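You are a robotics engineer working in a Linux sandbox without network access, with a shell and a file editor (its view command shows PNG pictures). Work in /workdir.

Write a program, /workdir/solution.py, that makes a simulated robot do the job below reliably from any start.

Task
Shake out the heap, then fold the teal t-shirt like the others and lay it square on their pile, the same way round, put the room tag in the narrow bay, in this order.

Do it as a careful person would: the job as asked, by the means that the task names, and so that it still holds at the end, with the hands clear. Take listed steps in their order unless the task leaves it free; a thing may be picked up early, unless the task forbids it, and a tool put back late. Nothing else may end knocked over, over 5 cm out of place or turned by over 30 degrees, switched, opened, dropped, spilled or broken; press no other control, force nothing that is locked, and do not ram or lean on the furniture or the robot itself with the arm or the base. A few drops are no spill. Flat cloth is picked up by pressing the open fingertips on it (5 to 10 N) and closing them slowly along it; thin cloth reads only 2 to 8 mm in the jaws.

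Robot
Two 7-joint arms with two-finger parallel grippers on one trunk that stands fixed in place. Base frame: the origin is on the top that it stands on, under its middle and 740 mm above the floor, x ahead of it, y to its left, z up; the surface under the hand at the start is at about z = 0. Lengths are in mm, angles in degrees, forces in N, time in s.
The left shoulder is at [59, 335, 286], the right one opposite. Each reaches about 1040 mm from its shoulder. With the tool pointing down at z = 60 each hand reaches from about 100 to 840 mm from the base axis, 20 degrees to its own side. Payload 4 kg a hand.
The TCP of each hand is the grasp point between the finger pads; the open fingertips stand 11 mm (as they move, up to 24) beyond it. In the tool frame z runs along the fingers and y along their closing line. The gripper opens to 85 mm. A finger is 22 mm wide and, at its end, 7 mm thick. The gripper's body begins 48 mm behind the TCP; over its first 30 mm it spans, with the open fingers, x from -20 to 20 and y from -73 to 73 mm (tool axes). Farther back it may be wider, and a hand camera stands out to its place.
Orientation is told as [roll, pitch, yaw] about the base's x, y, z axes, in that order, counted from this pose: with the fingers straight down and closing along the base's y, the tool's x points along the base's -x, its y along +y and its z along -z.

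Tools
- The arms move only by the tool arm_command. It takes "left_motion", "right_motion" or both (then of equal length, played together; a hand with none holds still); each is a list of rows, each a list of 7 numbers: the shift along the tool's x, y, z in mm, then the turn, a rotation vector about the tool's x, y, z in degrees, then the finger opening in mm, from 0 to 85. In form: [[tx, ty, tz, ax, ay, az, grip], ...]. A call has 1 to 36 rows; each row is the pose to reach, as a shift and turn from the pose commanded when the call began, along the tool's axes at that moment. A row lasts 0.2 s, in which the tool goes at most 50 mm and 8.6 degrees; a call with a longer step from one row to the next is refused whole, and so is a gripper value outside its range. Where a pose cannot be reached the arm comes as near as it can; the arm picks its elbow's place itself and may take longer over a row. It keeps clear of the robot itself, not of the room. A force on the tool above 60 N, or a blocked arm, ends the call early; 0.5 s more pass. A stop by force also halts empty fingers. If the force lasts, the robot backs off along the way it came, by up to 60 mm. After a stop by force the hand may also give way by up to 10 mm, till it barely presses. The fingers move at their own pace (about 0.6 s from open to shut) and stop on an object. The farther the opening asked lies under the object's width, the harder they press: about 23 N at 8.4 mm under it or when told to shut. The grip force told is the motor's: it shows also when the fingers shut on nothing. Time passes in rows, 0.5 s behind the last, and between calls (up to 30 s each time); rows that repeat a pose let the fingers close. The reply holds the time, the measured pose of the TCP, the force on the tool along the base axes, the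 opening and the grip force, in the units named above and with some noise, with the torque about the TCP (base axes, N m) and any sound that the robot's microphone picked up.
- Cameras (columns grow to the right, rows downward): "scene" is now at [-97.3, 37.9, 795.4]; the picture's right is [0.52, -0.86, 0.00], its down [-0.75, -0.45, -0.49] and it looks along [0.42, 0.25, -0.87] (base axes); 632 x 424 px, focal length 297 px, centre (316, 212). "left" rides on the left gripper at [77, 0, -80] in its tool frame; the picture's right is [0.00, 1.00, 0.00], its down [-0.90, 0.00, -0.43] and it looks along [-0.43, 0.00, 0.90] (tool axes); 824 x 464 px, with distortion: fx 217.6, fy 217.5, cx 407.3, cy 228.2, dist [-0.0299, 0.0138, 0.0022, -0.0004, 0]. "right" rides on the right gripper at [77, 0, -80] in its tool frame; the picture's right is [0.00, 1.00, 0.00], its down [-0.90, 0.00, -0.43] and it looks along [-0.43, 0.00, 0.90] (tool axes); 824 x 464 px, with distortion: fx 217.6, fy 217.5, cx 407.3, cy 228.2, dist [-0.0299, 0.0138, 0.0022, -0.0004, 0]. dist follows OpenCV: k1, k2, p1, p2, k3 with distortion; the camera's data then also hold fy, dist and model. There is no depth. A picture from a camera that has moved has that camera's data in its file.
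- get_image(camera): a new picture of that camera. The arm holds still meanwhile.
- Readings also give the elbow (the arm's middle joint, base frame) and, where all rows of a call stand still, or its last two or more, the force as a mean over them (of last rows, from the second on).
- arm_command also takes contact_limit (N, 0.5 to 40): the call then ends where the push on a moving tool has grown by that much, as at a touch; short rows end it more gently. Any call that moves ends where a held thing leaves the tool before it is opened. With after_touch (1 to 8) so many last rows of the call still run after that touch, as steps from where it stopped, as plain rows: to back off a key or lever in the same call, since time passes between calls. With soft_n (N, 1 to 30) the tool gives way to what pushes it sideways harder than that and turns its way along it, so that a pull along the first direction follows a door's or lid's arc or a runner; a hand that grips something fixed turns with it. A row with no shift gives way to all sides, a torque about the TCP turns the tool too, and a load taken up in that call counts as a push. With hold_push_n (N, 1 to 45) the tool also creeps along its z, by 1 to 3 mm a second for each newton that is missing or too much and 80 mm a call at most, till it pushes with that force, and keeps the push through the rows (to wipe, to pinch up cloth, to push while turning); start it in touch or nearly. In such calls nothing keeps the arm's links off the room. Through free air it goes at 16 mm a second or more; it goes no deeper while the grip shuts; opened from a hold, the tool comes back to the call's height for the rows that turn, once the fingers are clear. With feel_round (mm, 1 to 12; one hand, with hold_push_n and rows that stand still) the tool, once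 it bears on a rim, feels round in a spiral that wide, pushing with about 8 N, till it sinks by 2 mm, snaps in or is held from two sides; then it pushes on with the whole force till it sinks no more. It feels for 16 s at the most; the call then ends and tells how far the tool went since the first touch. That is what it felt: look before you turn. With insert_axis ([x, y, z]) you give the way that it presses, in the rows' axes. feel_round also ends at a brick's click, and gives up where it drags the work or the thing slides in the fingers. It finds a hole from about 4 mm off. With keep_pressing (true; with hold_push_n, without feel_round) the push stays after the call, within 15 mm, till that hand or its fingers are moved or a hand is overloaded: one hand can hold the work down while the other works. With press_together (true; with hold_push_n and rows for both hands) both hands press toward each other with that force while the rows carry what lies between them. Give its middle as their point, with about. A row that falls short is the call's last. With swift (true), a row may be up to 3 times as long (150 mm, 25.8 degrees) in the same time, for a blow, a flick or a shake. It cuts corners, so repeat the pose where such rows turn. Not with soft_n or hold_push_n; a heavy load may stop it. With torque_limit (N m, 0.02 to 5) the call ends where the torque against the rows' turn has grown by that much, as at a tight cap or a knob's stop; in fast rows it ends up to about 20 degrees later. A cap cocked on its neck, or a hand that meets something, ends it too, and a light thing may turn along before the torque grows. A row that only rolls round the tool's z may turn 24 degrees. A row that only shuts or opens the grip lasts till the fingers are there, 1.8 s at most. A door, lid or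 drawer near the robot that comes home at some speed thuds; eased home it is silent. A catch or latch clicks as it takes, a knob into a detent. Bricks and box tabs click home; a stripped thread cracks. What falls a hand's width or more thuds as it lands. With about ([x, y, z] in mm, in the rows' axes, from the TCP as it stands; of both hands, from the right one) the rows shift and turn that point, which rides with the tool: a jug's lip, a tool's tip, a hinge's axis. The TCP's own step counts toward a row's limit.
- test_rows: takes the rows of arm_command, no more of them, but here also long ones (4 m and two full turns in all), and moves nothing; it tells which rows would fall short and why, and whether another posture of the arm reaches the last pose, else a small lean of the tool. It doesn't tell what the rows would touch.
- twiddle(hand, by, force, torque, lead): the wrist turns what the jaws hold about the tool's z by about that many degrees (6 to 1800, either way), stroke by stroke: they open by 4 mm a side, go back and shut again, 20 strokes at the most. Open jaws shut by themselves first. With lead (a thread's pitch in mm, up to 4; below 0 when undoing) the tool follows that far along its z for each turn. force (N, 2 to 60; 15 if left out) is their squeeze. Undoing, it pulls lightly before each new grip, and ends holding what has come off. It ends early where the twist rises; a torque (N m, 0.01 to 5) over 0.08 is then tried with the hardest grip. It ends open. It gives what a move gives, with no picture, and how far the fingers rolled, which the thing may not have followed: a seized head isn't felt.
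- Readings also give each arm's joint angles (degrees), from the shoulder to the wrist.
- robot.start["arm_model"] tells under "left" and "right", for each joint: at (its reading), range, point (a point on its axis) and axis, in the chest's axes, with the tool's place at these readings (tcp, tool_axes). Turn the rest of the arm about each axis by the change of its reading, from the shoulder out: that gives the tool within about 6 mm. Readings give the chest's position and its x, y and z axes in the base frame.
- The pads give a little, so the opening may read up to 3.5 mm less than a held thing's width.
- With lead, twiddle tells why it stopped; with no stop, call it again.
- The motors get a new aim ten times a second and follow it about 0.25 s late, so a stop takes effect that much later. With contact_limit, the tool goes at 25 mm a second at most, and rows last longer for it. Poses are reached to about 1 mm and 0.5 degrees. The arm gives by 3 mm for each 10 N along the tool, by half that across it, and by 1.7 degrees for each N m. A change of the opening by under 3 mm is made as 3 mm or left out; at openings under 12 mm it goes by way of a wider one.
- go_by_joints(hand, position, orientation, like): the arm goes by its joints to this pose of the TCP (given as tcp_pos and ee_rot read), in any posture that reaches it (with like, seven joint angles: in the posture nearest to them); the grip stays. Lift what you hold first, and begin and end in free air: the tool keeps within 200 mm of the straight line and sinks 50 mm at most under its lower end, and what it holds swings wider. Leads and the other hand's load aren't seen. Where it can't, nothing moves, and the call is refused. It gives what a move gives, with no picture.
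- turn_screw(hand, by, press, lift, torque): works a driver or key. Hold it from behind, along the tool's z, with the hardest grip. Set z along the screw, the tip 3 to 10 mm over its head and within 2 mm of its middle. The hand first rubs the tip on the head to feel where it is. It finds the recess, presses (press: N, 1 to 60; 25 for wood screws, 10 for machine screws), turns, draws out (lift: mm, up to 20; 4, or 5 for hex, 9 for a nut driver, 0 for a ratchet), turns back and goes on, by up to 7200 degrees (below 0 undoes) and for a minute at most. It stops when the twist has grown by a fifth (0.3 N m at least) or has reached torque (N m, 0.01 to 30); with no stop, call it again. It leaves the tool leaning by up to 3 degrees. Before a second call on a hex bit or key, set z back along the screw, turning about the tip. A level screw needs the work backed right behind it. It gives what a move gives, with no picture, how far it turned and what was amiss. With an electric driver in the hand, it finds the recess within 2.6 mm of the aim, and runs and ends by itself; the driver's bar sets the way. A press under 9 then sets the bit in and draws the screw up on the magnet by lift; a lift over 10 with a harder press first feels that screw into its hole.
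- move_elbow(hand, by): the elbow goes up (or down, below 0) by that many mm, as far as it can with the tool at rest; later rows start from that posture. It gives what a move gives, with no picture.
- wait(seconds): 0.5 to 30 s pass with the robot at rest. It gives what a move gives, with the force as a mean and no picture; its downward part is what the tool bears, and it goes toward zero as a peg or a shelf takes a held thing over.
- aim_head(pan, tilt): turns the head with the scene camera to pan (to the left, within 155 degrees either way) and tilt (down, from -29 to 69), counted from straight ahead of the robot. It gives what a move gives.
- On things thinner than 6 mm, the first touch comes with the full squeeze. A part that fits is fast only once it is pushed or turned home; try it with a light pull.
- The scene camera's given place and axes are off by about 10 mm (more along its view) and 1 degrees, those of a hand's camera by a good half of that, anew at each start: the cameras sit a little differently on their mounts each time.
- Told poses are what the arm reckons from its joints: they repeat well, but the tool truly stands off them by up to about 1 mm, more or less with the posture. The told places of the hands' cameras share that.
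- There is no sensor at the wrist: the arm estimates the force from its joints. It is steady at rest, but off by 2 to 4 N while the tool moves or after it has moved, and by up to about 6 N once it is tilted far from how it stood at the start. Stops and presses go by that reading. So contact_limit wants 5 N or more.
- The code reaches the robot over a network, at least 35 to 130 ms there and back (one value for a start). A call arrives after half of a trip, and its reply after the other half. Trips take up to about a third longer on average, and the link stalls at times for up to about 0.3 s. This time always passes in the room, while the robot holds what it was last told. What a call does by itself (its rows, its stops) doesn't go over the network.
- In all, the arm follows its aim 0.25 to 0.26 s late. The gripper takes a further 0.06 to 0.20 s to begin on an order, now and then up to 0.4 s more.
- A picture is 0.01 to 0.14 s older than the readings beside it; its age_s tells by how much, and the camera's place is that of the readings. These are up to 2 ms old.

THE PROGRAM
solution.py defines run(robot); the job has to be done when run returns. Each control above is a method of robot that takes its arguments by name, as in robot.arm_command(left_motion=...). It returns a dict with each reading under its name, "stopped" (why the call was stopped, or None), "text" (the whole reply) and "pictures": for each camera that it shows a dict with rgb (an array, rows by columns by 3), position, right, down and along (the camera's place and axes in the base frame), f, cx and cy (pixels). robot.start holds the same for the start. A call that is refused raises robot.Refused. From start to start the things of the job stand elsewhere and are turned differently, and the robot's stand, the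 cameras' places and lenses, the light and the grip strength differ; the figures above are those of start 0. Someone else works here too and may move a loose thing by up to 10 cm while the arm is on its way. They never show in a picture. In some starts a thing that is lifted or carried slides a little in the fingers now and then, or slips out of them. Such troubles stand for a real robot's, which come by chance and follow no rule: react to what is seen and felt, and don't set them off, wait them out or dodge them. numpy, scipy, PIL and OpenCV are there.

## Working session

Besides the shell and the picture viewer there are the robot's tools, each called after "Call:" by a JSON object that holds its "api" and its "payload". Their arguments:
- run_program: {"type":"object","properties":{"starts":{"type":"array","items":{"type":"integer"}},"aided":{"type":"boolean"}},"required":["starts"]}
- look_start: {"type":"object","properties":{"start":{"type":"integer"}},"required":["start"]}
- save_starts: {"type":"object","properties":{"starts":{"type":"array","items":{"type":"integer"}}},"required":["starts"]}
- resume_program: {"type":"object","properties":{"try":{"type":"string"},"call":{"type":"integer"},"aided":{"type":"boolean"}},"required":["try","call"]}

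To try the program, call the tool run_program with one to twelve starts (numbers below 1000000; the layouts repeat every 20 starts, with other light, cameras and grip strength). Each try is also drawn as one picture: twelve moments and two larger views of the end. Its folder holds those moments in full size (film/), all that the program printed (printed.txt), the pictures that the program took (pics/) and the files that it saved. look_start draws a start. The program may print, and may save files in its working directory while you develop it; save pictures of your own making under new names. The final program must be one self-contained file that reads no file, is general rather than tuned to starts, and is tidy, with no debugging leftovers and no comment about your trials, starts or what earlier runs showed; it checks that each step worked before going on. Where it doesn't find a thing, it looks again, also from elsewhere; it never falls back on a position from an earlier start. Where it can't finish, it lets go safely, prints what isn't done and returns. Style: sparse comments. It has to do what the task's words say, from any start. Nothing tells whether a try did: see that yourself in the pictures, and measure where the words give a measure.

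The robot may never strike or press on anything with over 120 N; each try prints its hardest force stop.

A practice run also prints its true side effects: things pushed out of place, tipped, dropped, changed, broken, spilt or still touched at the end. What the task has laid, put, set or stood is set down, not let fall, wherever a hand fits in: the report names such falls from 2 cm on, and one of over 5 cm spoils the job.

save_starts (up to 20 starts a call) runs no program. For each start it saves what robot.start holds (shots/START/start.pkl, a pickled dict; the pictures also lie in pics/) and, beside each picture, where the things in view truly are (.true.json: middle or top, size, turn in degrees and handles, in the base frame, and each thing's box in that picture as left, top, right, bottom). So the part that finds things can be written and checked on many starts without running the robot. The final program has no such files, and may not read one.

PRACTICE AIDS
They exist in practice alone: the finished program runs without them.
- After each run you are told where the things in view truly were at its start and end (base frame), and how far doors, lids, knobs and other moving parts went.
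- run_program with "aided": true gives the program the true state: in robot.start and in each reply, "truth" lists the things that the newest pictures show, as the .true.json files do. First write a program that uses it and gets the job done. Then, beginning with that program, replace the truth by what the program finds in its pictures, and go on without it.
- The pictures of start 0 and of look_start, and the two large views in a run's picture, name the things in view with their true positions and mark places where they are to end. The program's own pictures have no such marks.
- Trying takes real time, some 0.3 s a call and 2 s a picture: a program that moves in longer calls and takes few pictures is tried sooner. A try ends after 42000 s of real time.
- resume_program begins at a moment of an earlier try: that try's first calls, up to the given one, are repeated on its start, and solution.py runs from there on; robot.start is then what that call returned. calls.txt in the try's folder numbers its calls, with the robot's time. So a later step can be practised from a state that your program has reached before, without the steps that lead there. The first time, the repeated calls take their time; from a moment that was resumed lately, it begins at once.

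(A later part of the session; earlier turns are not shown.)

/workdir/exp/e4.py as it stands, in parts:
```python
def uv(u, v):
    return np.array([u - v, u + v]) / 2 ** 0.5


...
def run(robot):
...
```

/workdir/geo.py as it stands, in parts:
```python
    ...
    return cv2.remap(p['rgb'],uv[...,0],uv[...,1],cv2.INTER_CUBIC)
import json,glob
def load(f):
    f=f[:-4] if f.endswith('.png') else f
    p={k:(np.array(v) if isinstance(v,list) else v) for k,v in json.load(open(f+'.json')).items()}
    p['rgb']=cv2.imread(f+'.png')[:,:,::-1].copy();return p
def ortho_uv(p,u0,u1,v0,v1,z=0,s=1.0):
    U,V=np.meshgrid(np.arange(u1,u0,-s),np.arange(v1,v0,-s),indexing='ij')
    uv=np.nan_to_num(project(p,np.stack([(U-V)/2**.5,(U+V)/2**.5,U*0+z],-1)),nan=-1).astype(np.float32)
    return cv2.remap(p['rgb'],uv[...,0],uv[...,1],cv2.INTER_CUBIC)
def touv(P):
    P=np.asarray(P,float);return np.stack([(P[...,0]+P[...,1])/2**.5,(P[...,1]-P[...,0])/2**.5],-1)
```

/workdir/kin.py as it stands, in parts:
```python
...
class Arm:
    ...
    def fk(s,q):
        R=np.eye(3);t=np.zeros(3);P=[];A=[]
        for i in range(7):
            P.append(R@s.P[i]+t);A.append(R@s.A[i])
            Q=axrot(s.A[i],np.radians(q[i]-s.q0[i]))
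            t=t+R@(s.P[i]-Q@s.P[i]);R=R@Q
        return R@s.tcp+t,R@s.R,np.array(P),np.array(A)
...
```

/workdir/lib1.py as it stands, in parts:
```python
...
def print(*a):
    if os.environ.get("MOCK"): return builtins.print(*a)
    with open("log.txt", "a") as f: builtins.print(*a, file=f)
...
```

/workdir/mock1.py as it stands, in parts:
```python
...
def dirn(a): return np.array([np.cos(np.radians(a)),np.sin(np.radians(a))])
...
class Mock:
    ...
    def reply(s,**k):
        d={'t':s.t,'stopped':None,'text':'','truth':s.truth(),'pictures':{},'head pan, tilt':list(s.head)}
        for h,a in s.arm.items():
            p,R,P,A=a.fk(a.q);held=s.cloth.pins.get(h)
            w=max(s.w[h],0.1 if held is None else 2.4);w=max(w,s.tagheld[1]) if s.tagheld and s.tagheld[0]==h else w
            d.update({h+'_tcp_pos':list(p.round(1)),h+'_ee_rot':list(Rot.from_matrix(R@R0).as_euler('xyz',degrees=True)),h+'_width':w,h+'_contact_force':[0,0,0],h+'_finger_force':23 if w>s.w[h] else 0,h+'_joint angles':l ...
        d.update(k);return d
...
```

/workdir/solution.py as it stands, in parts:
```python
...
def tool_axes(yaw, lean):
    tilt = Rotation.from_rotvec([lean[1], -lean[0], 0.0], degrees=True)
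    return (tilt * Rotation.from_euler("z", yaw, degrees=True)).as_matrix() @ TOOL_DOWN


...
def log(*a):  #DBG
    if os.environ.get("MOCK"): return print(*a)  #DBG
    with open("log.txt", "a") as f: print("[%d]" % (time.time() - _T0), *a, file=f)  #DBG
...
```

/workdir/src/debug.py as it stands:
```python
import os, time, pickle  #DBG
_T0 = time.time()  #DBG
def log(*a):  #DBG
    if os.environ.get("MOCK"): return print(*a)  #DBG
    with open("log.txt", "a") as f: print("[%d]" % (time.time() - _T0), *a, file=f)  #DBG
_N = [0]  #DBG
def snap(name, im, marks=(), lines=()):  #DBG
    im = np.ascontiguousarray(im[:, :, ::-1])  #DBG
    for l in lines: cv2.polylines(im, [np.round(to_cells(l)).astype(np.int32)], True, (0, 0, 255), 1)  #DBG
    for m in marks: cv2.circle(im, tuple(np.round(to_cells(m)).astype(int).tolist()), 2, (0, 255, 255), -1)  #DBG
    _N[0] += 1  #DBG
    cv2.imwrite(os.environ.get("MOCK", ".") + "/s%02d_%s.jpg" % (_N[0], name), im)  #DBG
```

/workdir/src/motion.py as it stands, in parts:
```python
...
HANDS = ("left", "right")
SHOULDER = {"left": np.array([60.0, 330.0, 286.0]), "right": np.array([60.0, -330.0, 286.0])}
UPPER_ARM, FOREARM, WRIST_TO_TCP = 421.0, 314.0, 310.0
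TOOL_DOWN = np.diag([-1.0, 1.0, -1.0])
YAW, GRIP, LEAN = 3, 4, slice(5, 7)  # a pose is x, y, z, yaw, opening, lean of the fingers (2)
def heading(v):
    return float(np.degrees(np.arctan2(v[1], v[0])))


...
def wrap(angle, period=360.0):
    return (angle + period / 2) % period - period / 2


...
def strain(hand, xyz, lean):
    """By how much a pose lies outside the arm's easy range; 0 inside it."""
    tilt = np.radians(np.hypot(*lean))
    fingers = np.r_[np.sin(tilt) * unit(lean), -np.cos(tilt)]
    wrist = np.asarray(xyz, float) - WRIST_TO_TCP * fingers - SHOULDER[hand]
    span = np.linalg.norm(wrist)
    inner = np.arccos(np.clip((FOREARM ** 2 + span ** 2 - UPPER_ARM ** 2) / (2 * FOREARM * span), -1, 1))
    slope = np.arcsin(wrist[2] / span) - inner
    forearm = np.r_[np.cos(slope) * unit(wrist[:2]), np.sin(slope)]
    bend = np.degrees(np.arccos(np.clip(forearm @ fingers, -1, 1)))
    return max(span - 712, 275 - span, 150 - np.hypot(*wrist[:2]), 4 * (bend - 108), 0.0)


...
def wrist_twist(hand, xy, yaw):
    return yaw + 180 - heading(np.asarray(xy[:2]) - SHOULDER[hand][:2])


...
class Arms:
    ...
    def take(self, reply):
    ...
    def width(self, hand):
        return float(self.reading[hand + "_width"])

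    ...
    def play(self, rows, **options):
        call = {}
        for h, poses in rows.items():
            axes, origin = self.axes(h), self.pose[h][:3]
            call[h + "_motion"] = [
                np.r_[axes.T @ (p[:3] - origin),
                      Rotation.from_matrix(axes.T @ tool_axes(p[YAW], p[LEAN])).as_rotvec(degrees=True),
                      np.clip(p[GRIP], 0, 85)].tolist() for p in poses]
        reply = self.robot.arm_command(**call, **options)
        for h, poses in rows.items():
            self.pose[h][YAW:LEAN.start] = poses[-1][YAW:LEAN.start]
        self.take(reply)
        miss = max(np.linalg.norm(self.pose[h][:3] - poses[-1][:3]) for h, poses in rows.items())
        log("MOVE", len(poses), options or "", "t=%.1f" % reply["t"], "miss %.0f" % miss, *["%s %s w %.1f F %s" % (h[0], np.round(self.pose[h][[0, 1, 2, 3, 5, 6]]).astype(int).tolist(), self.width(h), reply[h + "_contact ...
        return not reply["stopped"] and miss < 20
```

```bash
cd /workdir; cut -c1-900 runs/006_start3/log.txt; cut -c1-100 runs/006_start3/calls.txt; for n in 11 18 4 8 12; do grep -h 'CALIB\|TEXT\|hold_push' runs/006_start$n/log.txt | cut -c1-260; done
```

```text
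[0] VARIANT 125 along out hem fold
[6] MOVE 5 {'swift': True} t=1.8 miss 1 l [430, 329, 330, -90, 0, 0] w 85.1 F [-1.4, 1.7, -0.6] r [330, -100, 301, -70, 0, 0] w 85.1 F [0.3, -0.2, 2.2] 
[9] TRUTH left [[448, 587, 1], [503, 635, 1], [607, 582, 1], [422, 668, 1], [592, 665, 5]] 0.21 111.0 [[617.0, 566.0, 9.0], [617.0, 656.0, 2.0], [396.0, 678.0, 3.0], [398.0, 621.0, 4.0]]
[12] TRUTH right [[448, 587, 1], [503, 635, 1], [607, 582, 1], [422, 668, 1], [592, 665, 5]] 0.21 111.0 [[617.0, 566.0, 9.0], [617.0, 656.0, 2.0], [396.0, 678.0, 3.0], [398.0, 621.0, 4.0]]
[18] MOVE 5 {'swift': True} t=4.2 miss 1 l [329, 200, 259, -180, 0, 0] w 85.1 F [0.1, 1.3, 1.0] r [330, -120, 329, -160, 0, 0] w 85.1 F [-0.9, -0.7, 0.6] 
[21] TRUTH left [[448, 587, 1], [503, 635, 1], [607, 582, 1], [422, 668, 1], [592, 665, 5]] 0.21 111.0 [[617.0, 566.0, 9.0], [617.0, 656.0, 2.0], [396.0, 678.0, 3.0], [398.0, 621.0, 4.0]]
[23] TRUTH right [[448, 587, 1], [503, 635, 1], [607, 582, 1], [422, 668, 1], [592, 665, 5]] 0.21 111.0 [[617.0, 566.0, 9.0], [617.0, 656.0, 2.0], [396.0, 678.0, 3.0], [398.0, 621.0, 4.0]]
[30] MOVE 5 {'swift': True} t=6.8 miss 1 l [401, 201, 330, -270, 0, 0] w 85.1 F [-0.5, 1.8, 0.9] r [330, -150, 280, -250, 0, 0] w 85.1 F [-2.5, 0.6, 1.3] 
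[33] TRUTH left [[448, 587, 1], [503, 635, 1], [607, 582, 1], [422, 668, 1], [592, 665, 5]] 0.21 111.0 [[617.0, 566.0, 9.0], [617.0, 656.0, 2.0], [396.0, 678.0, 3.0], [398.0, 621.0, 4.0]]
[36] TRUTH right [[448, 587, 1], [503, 635, 1], [607, 582, 1], [422, 668, 1], [592, 665, 5]] 0.21 111.0 [[617.0, 566.0, 9.0], [617.0, 656.0, 2.0], [396.0, 678.0, 3.0], [398.0, 621.0, 4.0]]
[41] CALIB 772 0.54 [[0.63, 3.12, -1.49, 0.38, 0.18, -0.53], [-1.28, -3.48, 5.49, 0.26, 0.24, -0.07], [5.45, -2.95, -1.56, 0.07, 0.06, -0.57]]
[60] MOVE 6 {'swift': True} t=13.8 miss 2 l [550, 647, 250, -180, 0, 0] w 85.1 F [0.2, -0.2, 0.5] r [331, -330, 330, -135, 0, 0] w 85.1 F [-1.4, -1.3, 2.1] 
[64] TRUTH left [[448, 587, 1], [503, 635, 1], [607, 582, 1], [422, 668, 1], [592, 665, 5]] 0.21 111.0 [[617.0, 566.0, 9.0], [617.0, 656.0, 2.0], [396.0, 678.0, 3.0], [398.0, 621.0, 4.0]]
[68] MOVE 2 {'swift': True} t=15.2 miss 1 l [609, 602, 118, -184, 0, 0] w 50.4 F [-0.1, 0.0, 0.4] 
[104] MOVE 3  t=16.4 miss 2 l [609, 600, 27, -184, 0, 0] w 50.4 F [-0.4, 0.9, 0.5] 
[167] MOVE 8 {'hold_push_n': 7} t=18.6 miss 3 l [614, 627, 27, -184, 0, 0] w 5.5 F [0.7, -0.5, 7.8] 
[392] MOVE 24 {'swift': True} t=25.5 miss 7 l [341, -72, 493, -183, 4, -7] w 4.8 F [0.2, 0.3, -0.2] 
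[658] MOVE 12 {'swift': True} t=29.9 miss 1 l [340, 424, 56, -184, 0, 0] w 4.8 F [1.3, 1.0, 0.6] r [339, -40, 231, -90, 0, 0] w 85.1 F [-0.7, -2.0, 0.2] 
[670] TRUTH right [[445, 13, 2], [377, 187, 2], [339, 423, 30], [289, 82, 1], [261, 227, 18]] 0.38 65.0 [[450.0, 21.0, 7.0], [349.0, 430.0, 26.0], [291.0, 409.0, 39.0], [283.0, 62.0, 11.0]]
[670] span 409.7325959007454
[777] MOVE 2 {'swift': True} t=31.7 miss 143 r [356, -31, 215, -88, 0, 0] w 63.2 F [-1.7, -1.3, 2.6] 
TEXT None | t: 31.7 | left_tcp_pos: [339.6, 423.8, 55.5] | left_ee_rot: [-0.2, 0.0, 176.4] | left_contact_force: [1.4, 1.0, 0.6] | left_wrist_torque: [-0.06, 0.32, 0.13] | left_width: 4.8 | left_finger_force: 24.4 | left_joint angles: [-25.4, 27.3, -8.8, 133.4, 12.5, 19.9, 9.3] | left_elbow: [230.9, 417.1, 659.9] | right_tcp_pos: [355.5, -31.1, 215.4] | right_ee_rot: [-0.2, 0.5, -88.2] | right_contact_force: [-1.7, -1.3, 2.6] | right_wrist_torque: [0.24, -0.37, 0.13] | right_width: 63.2 | right_finger_force: 0.0 | right_joint angles: [175.2, -46.3, 94.9, 101.0, 47.1, 78.4, 2.0] | right_elbow: [359.9, -343.1, 581.1] | right hand out of reach, approached as far as the arm can: row 1 (row 1: joint 1 at its end (1 is at the shoulder); short by 59.0 mm and 5.0 degrees) | right joints allow a turn about the tool's z of: [180.0, -180.0] | chest position: [-0.0, -0.1, 285.9] | chest axes: [[1.0,
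[868] MOVE 6  t=33.0 miss 210 r [358, -29, 212, -88, 0, 1] w 40.0 F [0.1, -0.9, 0.5] 
TEXT None | t: 33.0 | left_tcp_pos: [339.6, 423.8, 55.5] | left_ee_rot: [-0.2, 0.0, 176.4] | left_contact_force: [1.4, 1.0, 0.5] | left_wrist_torque: [-0.05, 0.31, 0.12] | left_width: 4.8 | left_finger_force: 24.9 | left_joint angles: [-25.4, 27.3, -8.8, 133.5, 12.5, 19.9, 9.3] | left_elbow: [230.9, 417.1, 659.9] | right_tcp_pos: [357.7, -29.4, 212.4] | right_ee_rot: [0.3, 0.6, -88.2] | right_contact_force: [0.1, -0.9, 0.5] | right_wrist_torque: [0.12, -0.16, 0.05] | right_width: 40.0 | right_finger_force: 0.1 | right_joint angles: [175.5, -46.5, 95.4, 101.2, 47.8, 77.9, 1.7] | right_elbow: [360.9, -340.9, 580.1] | right hand out of reach, approached as far as the arm can: row 1 (row 1: joint 1 at its end (1 is at the shoulder); short by 37.0 mm and 3.0 degrees) | right joints allow a turn about the tool's z of: [180.0, -180.0] | chest position: [-0.0, -0.1, 285.9] | chest axes: [[1.0, 0
1 1.8 s arm_command
2 1.9 s get_image
3 2.1 s get_image
4 4.2 s arm_command
5 4.3 s get_image
6 4.5 s get_image
7 6.8 s arm_command
8 6.9 s get_image
9 7.0 s get_image
10 13.8 s arm_command
11 13.9 s get_image
12 15.2 s arm_command
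13 16.4 s arm_command
14 18.6 s arm_command
15 25.5 s arm_command
16 29.9 s arm_command
17 30.0 s get_image
18 31.7 s arm_command
19 33.0 s arm_command
[41] CALIB 785 0.53 [[2.96, 4.05, -1.28, -0.49, -0.4, 0.23], [-0.06, 3.41, 12.22, 0.09, -0.16, 0.2], [-14.68, -2.39, 0.97, 0.37, 0.11, -0.2]]
[188] MOVE 8 {'hold_push_n': 7} t=21.1 miss 2 l [606, 685, 27, -152, 1, 0] w 4.9 F [-1.0, -3.3, 7.1] 
TEXT None | t: 32.8 | left_tcp_pos: [339.3, 425.9, 55.0] | left_ee_rot: [-0.1, 0.0, -152.4] | left_contact_force: [-1.1, -0.4, 0.2] | left_wrist_torque: [0.02, -0.19, -0.1] | left_width: 4.3 | left_finger_force: 36.1 | left_joint angles: [-36.2, 29.3, -22.6, 1
TEXT None | t: 34.1 | left_tcp_pos: [339.3, 425.9, 55.0] | left_ee_rot: [-0.1, 0.0, -152.4] | left_contact_force: [-1.0, -0.4, 0.2] | left_wrist_torque: [0.01, -0.18, -0.11] | left_width: 4.3 | left_finger_force: 36.0 | left_joint angles: [-36.3, 29.3, -22.6, 
[38] CALIB 740 0.49 [[1.3, -4.61, -10.72, -0.05, 0.27, -0.53], [1.49, 1.74, -3.65, 0.35, -0.12, 0.52], [2.37, 0.36, -0.24, -0.08, -0.37, 0.74]]
[188] MOVE 8 {'hold_push_n': 7} t=18.5 miss 2 l [623, 668, 27, -172, 0, 0] w 4.8 F [-0.1, -2.2, 7.6] 
TEXT None | t: 31.5 | left_tcp_pos: [338.9, 422.4, 53.8] | left_ee_rot: [0.2, -0.2, -172.1] | left_contact_force: [0.5, -0.2, -0.7] | left_wrist_torque: [0.03, -0.04, 0.04] | left_width: 4.8 | left_finger_force: 36.1 | left_joint angles: [-24.8, 27.5, -7.9, 13
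TEXT None | t: 32.8 | left_tcp_pos: [338.9, 422.3, 53.8] | left_ee_rot: [0.2, -0.2, -172.1] | left_contact_force: [0.6, -0.2, -0.7] | left_wrist_torque: [0.02, -0.03, 0.03] | left_width: 4.8 | left_finger_force: 36.0 | left_joint angles: [-24.8, 27.5, -7.9, 13
[39] CALIB 683 0.53 [[1.84, -0.77, -0.95, -0.18, 0.06, -0.08], [0.86, -2.76, 6.1, 0.4, 0.37, -0.62], [7.85, 1.45, 30.85, 0.29, 0.92, 0.83]]
[168] MOVE 8 {'hold_push_n': 7} t=17.8 miss 2 l [648, 636, 26, -173, 0, 0] w 5.2 F [0.3, -1.1, 8.7] 
TEXT None | t: 30.4 | left_tcp_pos: [340.3, 422.6, 54.2] | left_ee_rot: [0.1, 0.3, -172.9] | left_contact_force: [0.3, 0.7, 0.0] | left_wrist_torque: [-0.26, 0.04, 0.02] | left_width: 4.8 | left_finger_force: 37.9 | left_joint angles: [-28.1, 27.8, -12.3, 133.
TEXT None | t: 31.6 | left_tcp_pos: [340.3, 422.6, 54.2] | left_ee_rot: [0.1, 0.3, -173.0] | left_contact_force: [0.3, 0.7, 0.1] | left_wrist_torque: [-0.28, 0.03, 0.0] | left_width: 4.8 | left_finger_force: 37.9 | left_joint angles: [-28.1, 27.8, -12.3, 133.6
[40] CALIB 783 0.54 [[2.55, -3.41, 3.62, 0.37, -0.12, 0.06], [-0.88, -0.14, -12.88, -0.06, 0.06, -0.56], [-0.13, -6.92, -1.43, -0.17, 0.29, -0.11]]
[164] MOVE 8 {'hold_push_n': 7} t=19.0 miss 2 l [663, 644, 26, -169, 1, 0] w 4.8 F [-0.1, -3.6, 8.1] 
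TEXT None | t: 31.6 | left_tcp_pos: [338.9, 420.9, 53.4] | left_ee_rot: [0.2, -0.4, -169.0] | left_contact_force: [-0.1, -2.1, 0.8] | left_wrist_torque: [0.3, -0.11, 0.02] | left_width: 3.9 | left_finger_force: 37.3 | left_joint angles: [-34.9, 29.4, -21.5, 13
TEXT None | t: 32.9 | left_tcp_pos: [338.9, 420.9, 53.4] | left_ee_rot: [0.2, -0.4, -169.0] | left_contact_force: [-0.2, -2.2, 0.8] | left_wrist_torque: [0.32, -0.11, 0.04] | left_width: 3.9 | left_finger_force: 38.2 | left_joint angles: [-34.9, 29.4, -21.5, 1
[37] CALIB 691 0.61 [[2.23, -1.33, -0.62, -0.76, 0.31, -0.06], [2.43, 4.98, 10.69, 0.38, -0.26, 0.23], [-2.0, 1.63, -0.82, -0.08, -0.02, -0.34]]
[179] MOVE 8 {'hold_push_n': 7} t=18.9 miss 2 l [639, 620, 27, -178, 0, 0] w 5.2 F [-0.3, -1.9, 7.8] 
TEXT None | t: 31.2 | left_tcp_pos: [341.1, 423.6, 54.8] | left_ee_rot: [0.1, 0.1, -177.9] | left_contact_force: [-0.1, -0.9, -0.4] | left_wrist_torque: [0.06, -0.03, 0.13] | left_width: 4.5 | left_finger_force: 33.6 | left_joint angles: [-37.7, 29.8, -24.8, 1
TEXT None | t: 32.4 | left_tcp_pos: [341.1, 423.6, 54.8] | left_ee_rot: [0.1, 0.1, -177.9] | left_contact_force: [-0.1, -1.0, -0.4] | left_wrist_torque: [0.09, -0.02, 0.12] | left_width: 4.5 | left_finger_force: 34.0 | left_joint angles: [-37.7, 29.8, -24.8, 1
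```

```bash
cd /workdir; head -c 1500 runs/005_start7/log.txt; echo; grep -c 'joint' runs/005_start7/log.txt; for n in 3 11 18 4 8 12; do grep TEXT runs/006_start$n/log.txt | head -1 | grep -o '\(left\|right\)_joint angles: [^|]*' | tr '\n' ' '; echo; done; python3 -c "
import pickle
s=pickle.load(open('shots/3/start.pkl','rb'));print(s['arm_model']['right']['range'],s['arm_model']['left']['range']);print(s['right_joint angles'],s['left_joint angles']);print(s['text'][-700:])"
```

```text
far -1.5 low
MOVE 9  t=2.4 real 6  l [628, 602, 170] err 0 w 50.4 F [-0.6, 2.0, 2.0] r [249, -330, 330] err 1 w 85.3 F [-0.4, 0.1, -0.1]
LOOK ('left',) t=2.4 [[479, 552, 1], [525, 608, 1], [637, 575, 1], [439, 627, 1], [608, 653, 5]] 0.21 111.0
MOVE 3  t=3.6 real 13  l [628, 603, 45] err 1 w 50.4 F [-0.6, 1.3, 0.7]
LOOK ('left',) t=3.6 [[479, 552, 1], [525, 608, 1], [637, 575, 1], [439, 627, 1], [608, 653, 5]] 0.21 111.0
MOVE 1  t=4.5 real 30  l [628, 602, 27] err 0 w 50.4 F [-1.1, 2.2, 1.4]
MOVE 7  t=7.5 real 193  l [628, 604, 27] err 5 w 4.4 F [0.4, 0.5, 6.6]
LOOK ('left',) t=7.5 [[479, 552, 1], [529, 607, 1], [634, 598, 1], [439, 627, 1], [617, 637, 4]] 0.2 108.0
MOVE 35  t=15.3 real 392  l [405, 147, 678] err 6 w 3.9 F [0.6, 0.1, 0.6] r [330, -250, 400] err 0 w 85.3 F [0.3, 1.0, -0.2]
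LOOK ('scene', 'right', 'left') t=15.3 [[399, 93, 259], [502, 183, 419], [423, 129, 659], [485, 163, 273], [405, 234, 498]] 0.09 694.0
MOVE 8 {'swift': True} t=18.3 real 109  l [405, 148, 678] err 1 w 3.9 F [-0.4, 0.1, -0.6]
LOOK ('scene', 'right') t=18.3 [[417, 68, 261], [504, 175, 420], [424, 130, 659], [484, 153, 272], [398, 222, 495]] 0.1 695.0
span 424.6730742583052 length 416.9 low 0
MOVE 26  t=25.2 real 259  l [352, 422, 121] err 3 w 3.9 F [-2.4, -0.2, -0.2] r [300, -51, 331] err 1 w 85.3 F [1.0, -0.4, 0.4]
LOOK ('scene', 'left', 'right') t=25.2 [[269, 8, 5], [439, 164, 18], [346, 428, 87], [442, 73, 1], [363, 273, 2]] 0.36 120.0
MOVE 9  t=28.6 real 105  r [272, 16, 110] err 1 w 50.4 
0
left_joint angles: [-25.4, 27.3, -8.8, 133.4, 12.5, 19.9, 9.3]  right_joint angles: [175.2, -46.3, 94.9, 101.0, 47.1, 78.4, 2.0]  
left_joint angles: [-36.2, 29.3, -22.6, 132.9, 29.7, 22.5, -39.1]  right_joint angles: [175.4, -43.9, 94.4, 103.1, 45.2, 77.5, -1.9]  
left_joint angles: [-24.8, 27.5, -7.9, 133.5, 10.3, 19.8, 0.1]  right_joint angles: [175.4, -46.3, 93.4, 102.1, 47.4, 79.4, -0.9]  
left_joint angles: [-28.1, 27.8, -12.3, 133.6, 16.9, 19.7, -5.8]  right_joint angles: [175.3, -50.4, 90.6, 101.5, 51.1, 81.9, -1.6]  
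left_joint angles: [-34.9, 29.4, -21.5, 133.0, 27.8, 22.2, -21.2]  right_joint angles: [175.4, -46.2, 92.1, 103.9, 47.3, 78.9, -5.3]  
left_joint angles: [-37.7, 29.8, -24.8, 132.8, 32.0, 22.9, -16.2]  right_joint angles: [175.4, -48.2, 92.8, 101.5, 49.1, 80.3, -0.2]  
[[-175.0, 175.0], [-126.0, 126.0], [-175.0, 175.0], [2.0, 145.0], [-175.0, 175.0], [-117.0, 117.0], [-175.0, 175.0]] [[-175.0, 175.0], [-126.0, 126.0], [-175.0, 175.0], [2.0, 145.0], [-175.0, 175.0], [-117.0, 117.0], [-175.0, 175.0]]
[46.9, 23.6, -0.5, 84.2, 0.3, 72.2, 132.5] [24.7, 13.4, 58.9, 89.4, -11.5, 83.6, -145.2]
t: 0.0
left_tcp_pos: [417.2, 468.4, 348.7]
left_ee_rot: [0.1, -0.1, 0.0]
left_contact_force: [0.0, 0.0, 0.0]
left_wrist_torque: [0.0, 0.0, 0.0]
left_width: 85.1
left_finger_force: 0.1
left_joint angles: [24.7, 13.4, 58.9, 89.4, -11.5, 83.6, -145.2]
left_elbow: [157.0, 295.0, 694.0]
right_tcp_pos: [376.1, 14.6, 265.9]
right_ee_rot: [0.0, 0.0, 0.0]
right_contact_force: [0.0, 0.0, 0.0]
right_wrist_torque: [0.0, 0.0, 0.0]
right_width: 85.1
right_finger_force: 0.0
right_joint angles: [46.9, 23.6, -0.5, 84.2, 0.3, 72.2, 132.5]
right_elbow: [179.0, -211.0, 671.2]
chest position: [-0.0, -0.1, 285.9]
chest axes: [[1.0, 0.0002, 0.0], [-0.0002, 1.0, 0.0], [0.0, 0.0, 1.0]]
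head pan, tilt: [15.0, 58.6]
```

```bash
cd /workdir; cat > ikfit.py <<'EOF'
import pickle,re,numpy as np,os
from kin import *
os.environ['MOCK']='/tmp'
import solution as S
def track(a,poses,W=np.ones(7),home=0.,mid=0.,up=0.,damp=1e-3,qh=None,trace=False):
    q=a.q0.copy();qh=a.q0 if qh is None else qh
    for p0,p1 in zip(poses[:-1],poses[1:]):
        n=int(max(np.linalg.norm(p1[:3]-p0[:3])/25,abs(p1[3]-p0[3])/8,1))+1
        for k in range(1,n+1):
            p=p0+(p1-p0)*k/n;R=S.tool_axes(p[3],(0,0))
            for it in range(3):
                x,Q,P,A=a.fk(q);e=np.r_[(p[:3]-x)/300,Rot.from_matrix(R@Q.T).as_rotvec()]
                J=np.vstack([np.cross(A,x-P).T/300,A.T]);Jp=(W[:,None]*J.T)@np.linalg.inv((J*W)@J.T+damp*np.eye(6))
                g=home*np.radians(qh-q)+mid*np.radians(a.lim.mean(1)-q)+up*np.cross(A,P[3]-P)[:,2]/300*(np.arange(7)<3)
                q=np.clip(q+np.degrees(Jp@e+(np.eye(7)-np.linalg.pinv(J)@J)@g),a.lim[:,0],a.lim[:,1])
        if trace: print('   ',p1.round(),q.round())
    return q
D=[]
for n in (3,11,18,4,8,12):
    st=pickle.load(open(f'shots/{n}/start.pkl','rb'));L=open(f'runs/006_start{n}/log.txt').read()
    for h in('left','right'):
        q=np.array(eval(re.search(h+r'_joint angles: (\[[^\]]*\])',L).group(1)))
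        P=[np.array(eval(m))[:4].astype(float) for m in re.findall(r' %s (\[[^\]]*\]) w'%h[0],L)]
        if h=='left':
            g=P[6];P=P[:7]+[g+[-60,0,223,0],g+[-130,-40,453,0],np.r_[400,200,570,g[3]]]+P[7:]
        else: P=P[:4]+[np.array([330,-250,300,-120.])]+P[4:6]
        D.append((n,h,Arm(st['arm_model'][h]),[np.r_[st[h+'_tcp_pos'],0]]+P,q))
if __name__=='__main__':
  for kw in (dict(),dict(home=.02),dict(home=.1),dict(mid=.02),dict(mid=.1),dict(up=.02)):
    print(kw)
    for n,h,a,P,q in D[:4]+D[8:10]: print(' ',n,h,track(a,P,**kw).round(),q)
EOF
python3 ikfit.py
```

```text
{}
  3 left [  2.  28.  27. 134. -32.  23.  57.] [-25.4  27.3  -8.8 133.4  12.5  19.9   9.3]
  3 right [ 65.  21.  27. 100. -11.  61.  58.] [175.2 -46.3  94.9 101.   47.1  78.4   2. ]
  11 left [ -5.  27.  18. 134. -23.  21.  16.] [-36.2  29.3 -22.6 132.9  29.7  22.5 -39.1]
  11 right [ 68.  19.  29. 102. -10.  61.  54.] [175.4 -43.9  94.4 103.1  45.2  77.5  -1.9]
  8 left [ -6.  28.  16. 135. -22.  20.  30.] [-34.9  29.4 -21.5 133.   27.8  22.2 -21.2]
  8 right [ 70.  19.  31. 103. -11.  61.  53.] [175.4 -46.2  92.1 103.9  47.3  78.9  -5.3]
{'home': 0.02}
  3 left [-10.  27.  12. 134. -16.  20.  39.] [-25.4  27.3  -8.8 133.4  12.5  19.9   9.3]
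  3 right [50. 20.  7. 99. -3. 60. 50.] [175.2 -46.3  94.9 101.   47.1  78.4   2. ]
  11 left [-19.  27.   1. 134.  -1.  19.  -8.] [-36.2  29.3 -22.6 132.9  29.7  22.5 -39.1]
  11 right [ 53.  18.   8. 102.  -3.  60.  46.] [175.4 -43.9  94.4 103.1  45.2  77.5  -1.9]
  8 left [-18.  27.   1. 134.  -1.  19.   9.] [-34.9  29.4 -21.5 133.   27.8  22.2 -21.2]
  8 right [ 55.  18.  10. 102.  -3.  60.  45.] [175.4 -46.2  92.1 103.9  47.3  78.9  -5.3]
{'home': 0.1}
  3 left [-24.  27.  -7. 133.   9.  20.  14.] [-25.4  27.3  -8.8 133.4  12.5  19.9   9.3]
  3 right [ 55.  21.  14. 100.  -6.  61.  52.] [175.2 -46.3  94.9 101.   47.1  78.4   2. ]
  11 left [-31.  28. -15. 133.  20.  21. -29.] [-36.2  29.3 -22.6 132.9  29.7  22.5 -39.1]
  11 right [ 58.  18.  15. 102.  -5.  61.  49.] [175.4 -43.9  94.4 103.1  45.2  77.5  -1.9]
  8 left [-30.  28. -15. 134.  21.  20. -14.] [-34.9  29.4 -21.5 133.   27.8  22.2 -21.2]
  8 right [ 59.  18.  16. 103.  -6.  60.  48.] [175.4 -46.2  92.1 103.9  47.3  78.9  -5.3]
{'mid': 0.02}
  3 left [-18.  27.   2. 134.  -2.  20.  25.] [-25.4  27.3  -8.8 133.4  12.5  19.9   9.3]
  3 right [ 30.  22. -21.  99.   9.  61.  38.] [175.2 -46.3  94.9 101.   47.1  78.4   2. ]
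  11 left [-15.  27.   5. 134.  -7.  20.  -2.] [-36.2  29.3 -22.6 132.9  29.7  22.5 -39.1]
  11 right [ 31.  20. -21. 101.   8.  61.  35.] [175.4 -43.9  94.4 103.1  45.2  77.5  -1.9]
  8 left [-16.  27.   3. 134.  -4.  19.  12.] [-34.9  29.4 -21.5 133.   27.8  22.2 -21.2]
  8 right [ 32.  20. -21. 102.   8.  60.  34.] [175.4 -46.2  92.1 103.9  47.3  78.9  -5.3]
{'mid': 0.1}
  3 left [-20.  27.  -1. 134.   2.  20.  21.] [-25.4  27.3  -8.8 133.4  12.5  19.9   9.3]
  3 right [ 27.  23. -24.  98.  10.  61.  37.] [175.2 -46.3  94.9 101.   47.1  78.4   2. ]
  11 left [-16.  27.   4. 134.  -6.  20.  -3.] [-36.2  29.3 -22.6 132.9  29.7  22.5 -39.1]
  11 right [ 28.  20. -25. 101.  10.  61.  33.] [175.4 -43.9  94.4 103.1  45.2  77.5  -1.9]
  8 left [-17.  27.   1. 134.  -2.  19.   9.] [-34.9  29.4 -21.5 133.   27.8  22.2 -21.2]
  8 right [ 29.  20. -25. 102.  10.  60.  32.] [175.4 -46.2  92.1 103.9  47.3  78.9  -5.3]
{'up': 0.02}
  3 left [ -5.  27.  18. 134. -23.  21.  47.] [-25.4  27.3  -8.8 133.4  12.5  19.9   9.3]
  3 right [ 64.  21.  26. 100. -10.  61.  57.] [175.2 -46.3  94.9 101.   47.1  78.4   2. ]
  11 left [ -9.  27.  14. 134. -18.  20.  10.] [-36.2  29.3 -22.6 132.9  29.7  22.5 -39.1]
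  11 right [ 68.  19.  28. 102. -10.  61.  53.] [175.4 -43.9  94.4 103.1  45.2  77.5  -1.9]
  8 left [ -8.  27.  13. 134. -18.  20.  26.] [-34.9  29.4 -21.5 133.   27.8  22.2 -21.2]
  8 right [ 70.  19.  30. 103. -11.  61.  53.] [175.4 -46.2  92.1 103.9  47.3  78.9  -5.3]
```

```bash
cd /workdir; python3 - <<'EOF'
s=open('src/motion.py').read()
s=s.replace("""    return max(span - 712, 275 - span, 150 - np.hypot(*wrist[:2]), 4 * (bend - 108), 0.0)""","""    upper = np.degrees(np.arcsin(wrist[2] / span) + np.arcsin(np.sin(inner) * FOREARM / UPPER_ARM))
    return max(span - 712, 275 - span, 4 * (bend - 108), 4 * (upper - STEEPEST), 0.0)""")
s=s.replace("TOOL_DOWN =","STEEPEST = 78.0  # an upright upper arm lets the shoulder flip\nTOOL_DOWN =",1)
s=s.replace("""self.width(h), reply[h + "_contact_force"]) for h in rows]""","""self.width(h), str(reply[h + "_contact_force"]) + " q" + str(np.round(reply[h + "_joint angles"]).astype(int).tolist()).replace(" ", "")) for h in rows]""")
open('src/motion.py','w').write(s)
EOF
cat src/motion.py src/debug.py src/vision.py exp/e4.py > solution.py
cat > record.py <<'EOF'
import sys,os,json,numpy as np,importlib.util
os.environ['MOCK']='/tmp/rec';os.makedirs('/tmp/rec',exist_ok=True)
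import mock1
def rec(n,steep):
    spec=importlib.util.spec_from_file_location('s','solution.py');S=importlib.util.module_from_spec(spec);spec.loader.exec_module(S)
    S.STEEPEST=steep;S.log=lambda*a:None;m=mock1.Mock(n);calls=[];pl=S.Arms.play
    def play(self,rows,**o): calls.append(({h:np.round(r,1).tolist() for h,r in rows.items()},o));return pl(self,rows,**o)
    S.Arms.play=play;sv=S.survey
    def survey(arms,eyes,centre,axis,name,*a,**k):
        if name=='flat': r=m.cloth.rest;m.cloth.x=np.c_[mock1.uv(315,-205)+r[:,1:]*mock1.dirn(47)+r[:,:1]*mock1.dirn(137),np.ones(len(r))]
        return sv(arms,eyes,centre,axis,name,*a,**k)
    S.survey=survey;S.run(m);return calls
json.dump(rec(int(sys.argv[1]),float(sys.argv[2])),open(f'/tmp/rec_{sys.argv[1]}_{sys.argv[2]}.json','w'))
EOF
(python3 record.py 3 78; python3 record.py 11 78) & (python3 record.py 4 120; python3 record.py 12 72); wait; ls -la /tmp/rec_*
```

```text
  !! {'HANDS': (0, [278.0, 184.0, 345.0], [366.0, -13.0, 345.0])}
  !! {'HANDS': (10, [354.0, 148.0, 265.0], [336.0, -10.0, 265.0])}
  !! {'HANDS': (-1, [167.0, -39.0, 160.0], [265.0, -133.0, 160.0])}
  !!SHORT left 14 18 [206. 127. 470.] 41 7 0 [ 19.   2. -37.  84.   1. 108. -11.]
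  !! {'HANDS': (7, [337.0, 142.0, 320.0], [439.0, -33.0, 320.0])}
  !! {'HANDS': (8, [315.0, 163.0, 317.0], [401.0, -5.0, 317.0])}
-rw-r--r-- 1 agent agent 30988 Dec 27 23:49 /tmp/rec_11_78.json
-rw-r--r-- 1 agent agent 30618 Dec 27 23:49 /tmp/rec_12_72.json
-rw-r--r-- 1 agent agent 30015 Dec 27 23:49 /tmp/rec_3_78.json
-rw-r--r-- 1 agent agent 29629 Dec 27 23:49 /tmp/rec_4_120.json
```

```bash
cd /workdir; python3 - <<'EOF'
import json,numpy as np
R={k:json.load(open(f'/tmp/rec_{k}.json')) for k in('3_78','11_78','12_72','4_120')}
for k,calls in R.items():
    for rows,o in calls:
        o.pop('hold_push_n',None)
        for h,r in rows.items():
            for p in r:
                u=(p[0]+p[1])/2**.5
                p[2]=max(p[2],230 if p[1]>480 else 130 if u>550 else 50)
body='''
import json
REC=%s
KEY={(417, 468): "3_78", (384, 495): "11_78", (427, 460): "null", (398, 484): "4_120", (433, 535): "null2", (492, 527): "12_72"}
def run(robot):
    arms=Arms(robot);key=KEY[tuple(int(round(x)) for x in robot.start["left_tcp_pos"][:2])];out=[]
    def note(tag):
        r=arms.reading;out.append(dict(tag=tag,t=r["t"],**{h:dict(pose=arms.pose[h].tolist(),q=list(r[h+"_joint angles"]),elbow=list(r[h+"_elbow"])) for h in HANDS}));json.dump(out,open("q.json","w"))
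    def step(rows,tag,**o):
        for i in range(0,len(list(rows.values())[0]),4):
            part={h:[np.array(p,float) for p in r[i:i+4]] for h,r in rows.items()}
            try: ok=arms.play(part,**o)
            except robot.Refused as e: ok=False;log("REFUSED",e)
            note(tag);out[-1]["rows"]={h:np.array(r).tolist() for h,r in part.items()};out[-1]["ok"]=bool(ok)
            if not ok:
                for h,r in part.items():
                    p=r[-1];az=heading(p[:2]-SHOULDER[h][:2])
                    try:
                        rot=Rotation.from_matrix(tool_axes(p[YAW],p[LEAN])@TOOL_DOWN).as_euler("xyz",degrees=True)
                        arms.pose[h][YAW]=p[YAW]
                        arms.take(robot.go_by_joints(hand=h,position=p[:3].tolist(),orientation=rot.tolist(),like=[az*(1 if h=="right" else -1),25,0,95,0,60,float(np.clip(wrap(wrist_twist(h,p,p[YAW]))*(1 if h=="right" else -1),-170,170))]));note("joints")
                    except robot.Refused as e: log("REFUSED joints",e)
    def line(goal,tag):
        n=int(max(max(np.linalg.norm((g-arms.pose[h])[:3])/45,abs((g-arms.pose[h])[YAW])/8) for h,g in goal.items()))+1
        step({h:[arms.pose[h]+(g-arms.pose[h])*k/n for k in range(1,n+1)] for h,g in goal.items()},tag)
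    note("start")
    if key in REC:
        for i,(rows,o) in enumerate(REC[key]): step(rows,str(i),**o)
        return
    P=lambda x,y,z,yaw:np.array([x,y,z,yaw,60,0,0.])
    line({"left":P(500,300,250,-180),"right":P(500,-300,250,-180)},"to")
    for by in (-80,80):
        for h in HANDS: arms.take(robot.move_elbow(hand=h,by=by));note("elbow")
        for k in range(2): step({h:[arms.pose[h].copy()]*4 for h in HANDS},"still")
        for k in range(2):
            line({"left":P(600,300,250,-180),"right":P(600,-300,250,-180)},"out");line({"left":P(500,300,250,-180),"right":P(500,-300,250,-180)},"in")
    if key=="null":
        for yaw in (-60,-300,-180): line({"left":P(500,300,250,yaw),"right":P(500,-300,250,yaw)},"yaw")
        for k in range(2):
            for y in (130,450): line({"left":P(500,y,250,-180),"right":P(500,-y,250,-180)},"side")
    else:
        for k in range(2):
            for x in (300,550): line({"left":P(x,330,330,-180),"right":P(x,-330,330,-180)},"through")
        for h,s in (("left",1),("right",-1)):
            arms.take(robot.go_by_joints(hand=h,position=[450,250*s,300],orientation=[0,0,180],like=[10,25,0,95,0,60,0]));note("joints")
''' % json.dumps(R,separators=(',',':')).replace('true','True')
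open('exp/e5.py','w').write(body)
EOF
cat src/motion.py src/debug.py exp/e5.py > solution.py
cd /tmp; python3 - <<'EOF'
import sys,os;sys.path.insert(0,'/workdir');os.environ['MOCK']='/tmp'
import mock0,solution as S
S.log=lambda*a:None
for n in (3,18,8):
    m=mock0.Mock(n);m.move_elbow=lambda **k:m.reply();m.go_by_joints=lambda **k:m.reply()
    S.run(m);print(n,m.t)
EOF
```

```text
3 165.59999999999988
18 67.70000000000005
8 40.599999999999994
```

Call:
{"api": "run_program", "payload": {"starts": [3,11,18,4,8,12], "aided": true}}

```text
start 3: the program ran to its end; ended at 179 s after 106 calls; force stops 0; side effects: none; picture: runs/007_start3/film.png
truly, at the start (base frame, mm): teal t-shirt middle [510.0, 636.0, 32.0], its own corners (two of the hem, then the upper outer ends) [[448.0, 587.0, 1.0], [503.0, 635.0, 1.0], [607.0, 582.0, 1.0], [422.0, 668.0, 1.0]], the middle of its top edge [592.0, 665.0, 5.0], 21% lying open; room tag middle [167.0, -228.0, 9.0], turned 25.0 degrees; narrow bay top [720.0, 234.0, 6.0], turned 41.0 degrees; folded yellow t-shirt middle [621.0, 351.0, 37.0], turned 42.0 degrees; folded red t-shirt middle [617.0, 357.0, 16.0], turned 41.0 degrees; washing tray middle [636.0, 329.0, 9.0], turned 41.0 degrees; red tape gun middle [338.0, 756.0, 29.0], turned 45.0 degrees
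truly, at the end (base frame, mm): teal t-shirt middle [510.0, 636.0, 32.0], its own corners (two of the hem, then the upper outer ends) [[448.0, 587.0, 1.0], [503.0, 635.0, 1.0], [607.0, 582.0, 1.0], [422.0, 668.0, 1.0]], the middle of its top edge [592.0, 665.0, 5.0], 21% lying open; room tag middle [167.0, -228.0, 9.0], turned 25.0 degrees; narrow bay top [720.0, 234.0, 6.0], turned 41.0 degrees; folded yellow t-shirt middle [621.0, 351.0, 37.0], turned 42.0 degrees; folded red t-shirt middle [617.0, 357.0, 16.0], turned 41.0 degrees; washing tray middle [636.0, 329.0, 9.0], turned 41.0 degrees

start 11: the program ran to its end; ended at 177 s after 109 calls; force stops 0; side effects: none; picture: runs/007_start11/film.png
truly, at the start (base frame, mm): teal t-shirt middle [509.0, 675.0, 32.0], its own corners (two of the hem, then the upper outer ends) [[458.0, 614.0, 1.0], [502.0, 673.0, 1.0], [615.0, 644.0, 1.0], [415.0, 688.0, 1.0]], the middle of its top edge [583.0, 721.0, 5.0], 21% lying open; room tag middle [185.0, -243.0, 9.0], turned 27.0 degrees; narrow bay top [768.0, 278.0, 6.0], turned 58.0 degrees; folded yellow t-shirt middle [639.0, 360.0, 37.0], turned 59.0 degrees; red tape gun middle [338.0, 756.0, 29.0], turned 45.0 degrees; folded red t-shirt middle [627.0, 359.0, 16.0], turned 58.0 degrees
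truly, at the end (base frame, mm): teal t-shirt middle [509.0, 675.0, 32.0], its own corners (two of the hem, then the upper outer ends) [[458.0, 614.0, 1.0], [502.0, 673.0, 1.0], [615.0, 644.0, 1.0], [415.0, 688.0, 1.0]], the middle of its top edge [583.0, 721.0, 5.0], 21% lying open; room tag middle [185.0, -243.0, 9.0], turned 27.0 degrees; narrow bay top [768.0, 278.0, 6.0], turned 58.0 degrees; folded yellow t-shirt middle [639.0, 360.0, 37.0], turned 59.0 degrees; folded red t-shirt middle [627.0, 359.0, 16.0], turned 58.0 degrees; washing tray middle [660.0, 344.0, 9.0], turned 58.0 degrees

start 18: the program ran to its end; ended at 73 s after 45 calls; force stops 0; side effects: none; picture: runs/007_start18/film.png
truly, at the start (base frame, mm): teal t-shirt middle [520.0, 657.0, 32.0], its own corners (two of the hem, then the upper outer ends) [[467.0, 598.0, 1.0], [513.0, 654.0, 1.0], [625.0, 621.0, 1.0], [427.0, 673.0, 1.0]], the middle of its top edge [596.0, 699.0, 5.0], 20% lying open; room tag middle [168.0, -237.0, 9.0], turned 64.0 degrees; narrow bay top [757.0, 273.0, 6.0], turned 52.0 degrees; folded yellow t-shirt middle [637.0, 369.0, 37.0], turned 53.0 degrees; folded red t-shirt middle [625.0, 370.0, 16.0], turned 51.0 degrees; washing tray middle [657.0, 351.0, 9.0], turned 52.0 degrees; red tape gun middle [338.0, 756.0, 29.0], turned 45.0 degrees
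truly, at the end (base frame, mm): teal t-shirt middle [520.0, 657.0, 32.0], its own corners (two of the hem, then the upper outer ends) [[467.0, 598.0, 1.0], [513.0, 654.0, 1.0], [625.0, 621.0, 1.0], [427.0, 673.0, 1.0]], the middle of its top edge [596.0, 699.0, 5.0], 20% lying open; room tag middle [168.0, -237.0, 9.0], turned 64.0 degrees; narrow bay top [757.0, 273.0, 6.0], turned 52.0 degrees; folded yellow t-shirt middle [637.0, 369.0, 37.0], turned 53.0 degrees; folded red t-shirt middle [625.0, 370.0, 16.0], turned 51.0 degrees; washing tray middle [657.0, 351.0, 9.0], turned 52.0 degrees; red tape gun middle [338.0, 756.0, 29.0], turned 45.0 degrees

start 4: the program ran to its end; ended at 176 s after 107 calls; force stops 0; side effects: none; picture: runs/007_start4/film.png
truly, at the start (base frame, mm): teal t-shirt middle [545.0, 629.0, 32.0], its own corners (two of the hem, then the upper outer ends) [[492.0, 570.0, 1.0], [538.0, 627.0, 1.0], [650.0, 593.0, 1.0], [452.0, 645.0, 1.0]], the middle of its top edge [621.0, 671.0, 5.0], 21% lying open; room tag middle [224.0, -286.0, 9.0], turned 52.0 degrees; narrow bay top [766.0, 209.0, 6.0], turned 44.0 degrees; red tape gun middle [373.0, 720.0, 29.0], turned 45.0 degrees; folded yellow t-shirt middle [661.0, 321.0, 37.0], turned 45.0 degrees; folded red t-shirt middle [656.0, 325.0, 16.0], turned 43.0 degrees
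truly, at the end (base frame, mm): teal t-shirt middle [545.0, 629.0, 32.0], its own corners (two of the hem, then the upper outer ends) [[492.0, 570.0, 1.0], [538.0, 627.0, 1.0], [650.0, 593.0, 1.0], [452.0, 645.0, 1.0]], the middle of its top edge [621.0, 671.0, 5.0], 21% lying open; room tag middle [224.0, -286.0, 9.0], turned 52.0 degrees; narrow bay top [766.0, 209.0, 6.0], turned 44.0 degrees; folded yellow t-shirt middle [661.0, 321.0, 37.0], turned 45.0 degrees; folded red t-shirt middle [656.0, 325.0, 16.0], turned 43.0 degrees; washing tray middle [678.0, 300.0, 9.0], turned 44.0 degrees

start 8: the program ran to its end; ended at 55 s after 32 calls; force stops 0; side effects: none; picture: runs/007_start8/film.png
truly, at the start (base frame, mm): teal t-shirt middle [559.0, 626.0, 32.0], its own corners (two of the hem, then the upper outer ends) [[509.0, 564.0, 1.0], [552.0, 623.0, 1.0], [665.0, 596.0, 1.0], [465.0, 637.0, 1.0]], the middle of its top edge [632.0, 673.0, 5.0], 21% lying open; room tag middle [202.0, -259.0, 9.0], turned 34.0 degrees; narrow bay top [778.0, 225.0, 6.0], turned 53.0 degrees; red tape gun middle [373.0, 720.0, 29.0], turned 45.0 degrees
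truly, at the end (base frame, mm): teal t-shirt middle [559.0, 626.0, 32.0], its own corners (two of the hem, then the upper outer ends) [[509.0, 564.0, 1.0], [552.0, 623.0, 1.0], [665.0, 596.0, 1.0], [465.0, 637.0, 1.0]], the middle of its top edge [632.0, 673.0, 5.0], 21% lying open; room tag middle [202.0, -259.0, 9.0], turned 34.0 degrees; narrow bay top [778.0, 225.0, 6.0], turned 53.0 degrees; folded yellow t-shirt middle [657.0, 318.0, 37.0], turned 54.0 degrees; folded red t-shirt middle [645.0, 318.0, 16.0], turned 53.0 degrees; washing tray middle [677.0, 301.0, 9.0], turned 53.0 degrees

start 12: the program ran to its end; ended at 194 s after 114 calls; force stops 0; side effects: none; picture: runs/007_start12/film.png
truly, at the start (base frame, mm): teal t-shirt middle [532.0, 620.0, 32.0], its own corners (two of the hem, then the upper outer ends) [[475.0, 565.0, 1.0], [525.0, 618.0, 1.0], [634.0, 577.0, 1.0], [440.0, 643.0, 1.0]], the middle of its top edge [610.0, 657.0, 5.0], 21% lying open; room tag middle [220.0, -271.0, 9.0], turned 58.0 degrees; narrow bay top [753.0, 194.0, 6.0], turned 35.0 degrees; red tape gun middle [373.0, 720.0, 29.0], turned 45.0 degrees; folded yellow t-shirt middle [667.0, 320.0, 37.0], turned 36.0 degrees; folded red t-shirt middle [666.0, 329.0, 16.0], turned 34.0 degrees; washing tray middle [680.0, 297.0, 9.0], turned 35.0 degrees
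truly, at the end (base frame, mm): teal t-shirt middle [532.0, 620.0, 32.0], its own corners (two of the hem, then the upper outer ends) [[475.0, 565.0, 1.0], [525.0, 618.0, 1.0], [634.0, 577.0, 1.0], [440.0, 643.0, 1.0]], the middle of its top edge [610.0, 657.0, 5.0], 21% lying open; room tag middle [220.0, -271.0, 9.0], turned 58.0 degrees; narrow bay top [753.0, 194.0, 6.0], turned 35.0 degrees; folded yellow t-shirt middle [667.0, 320.0, 37.0], turned 36.0 degrees; folded red t-shirt middle [666.0, 329.0, 16.0], turned 34.0 degrees; washing tray middle [680.0, 297.0, 9.0], turned 35.0 degrees
```

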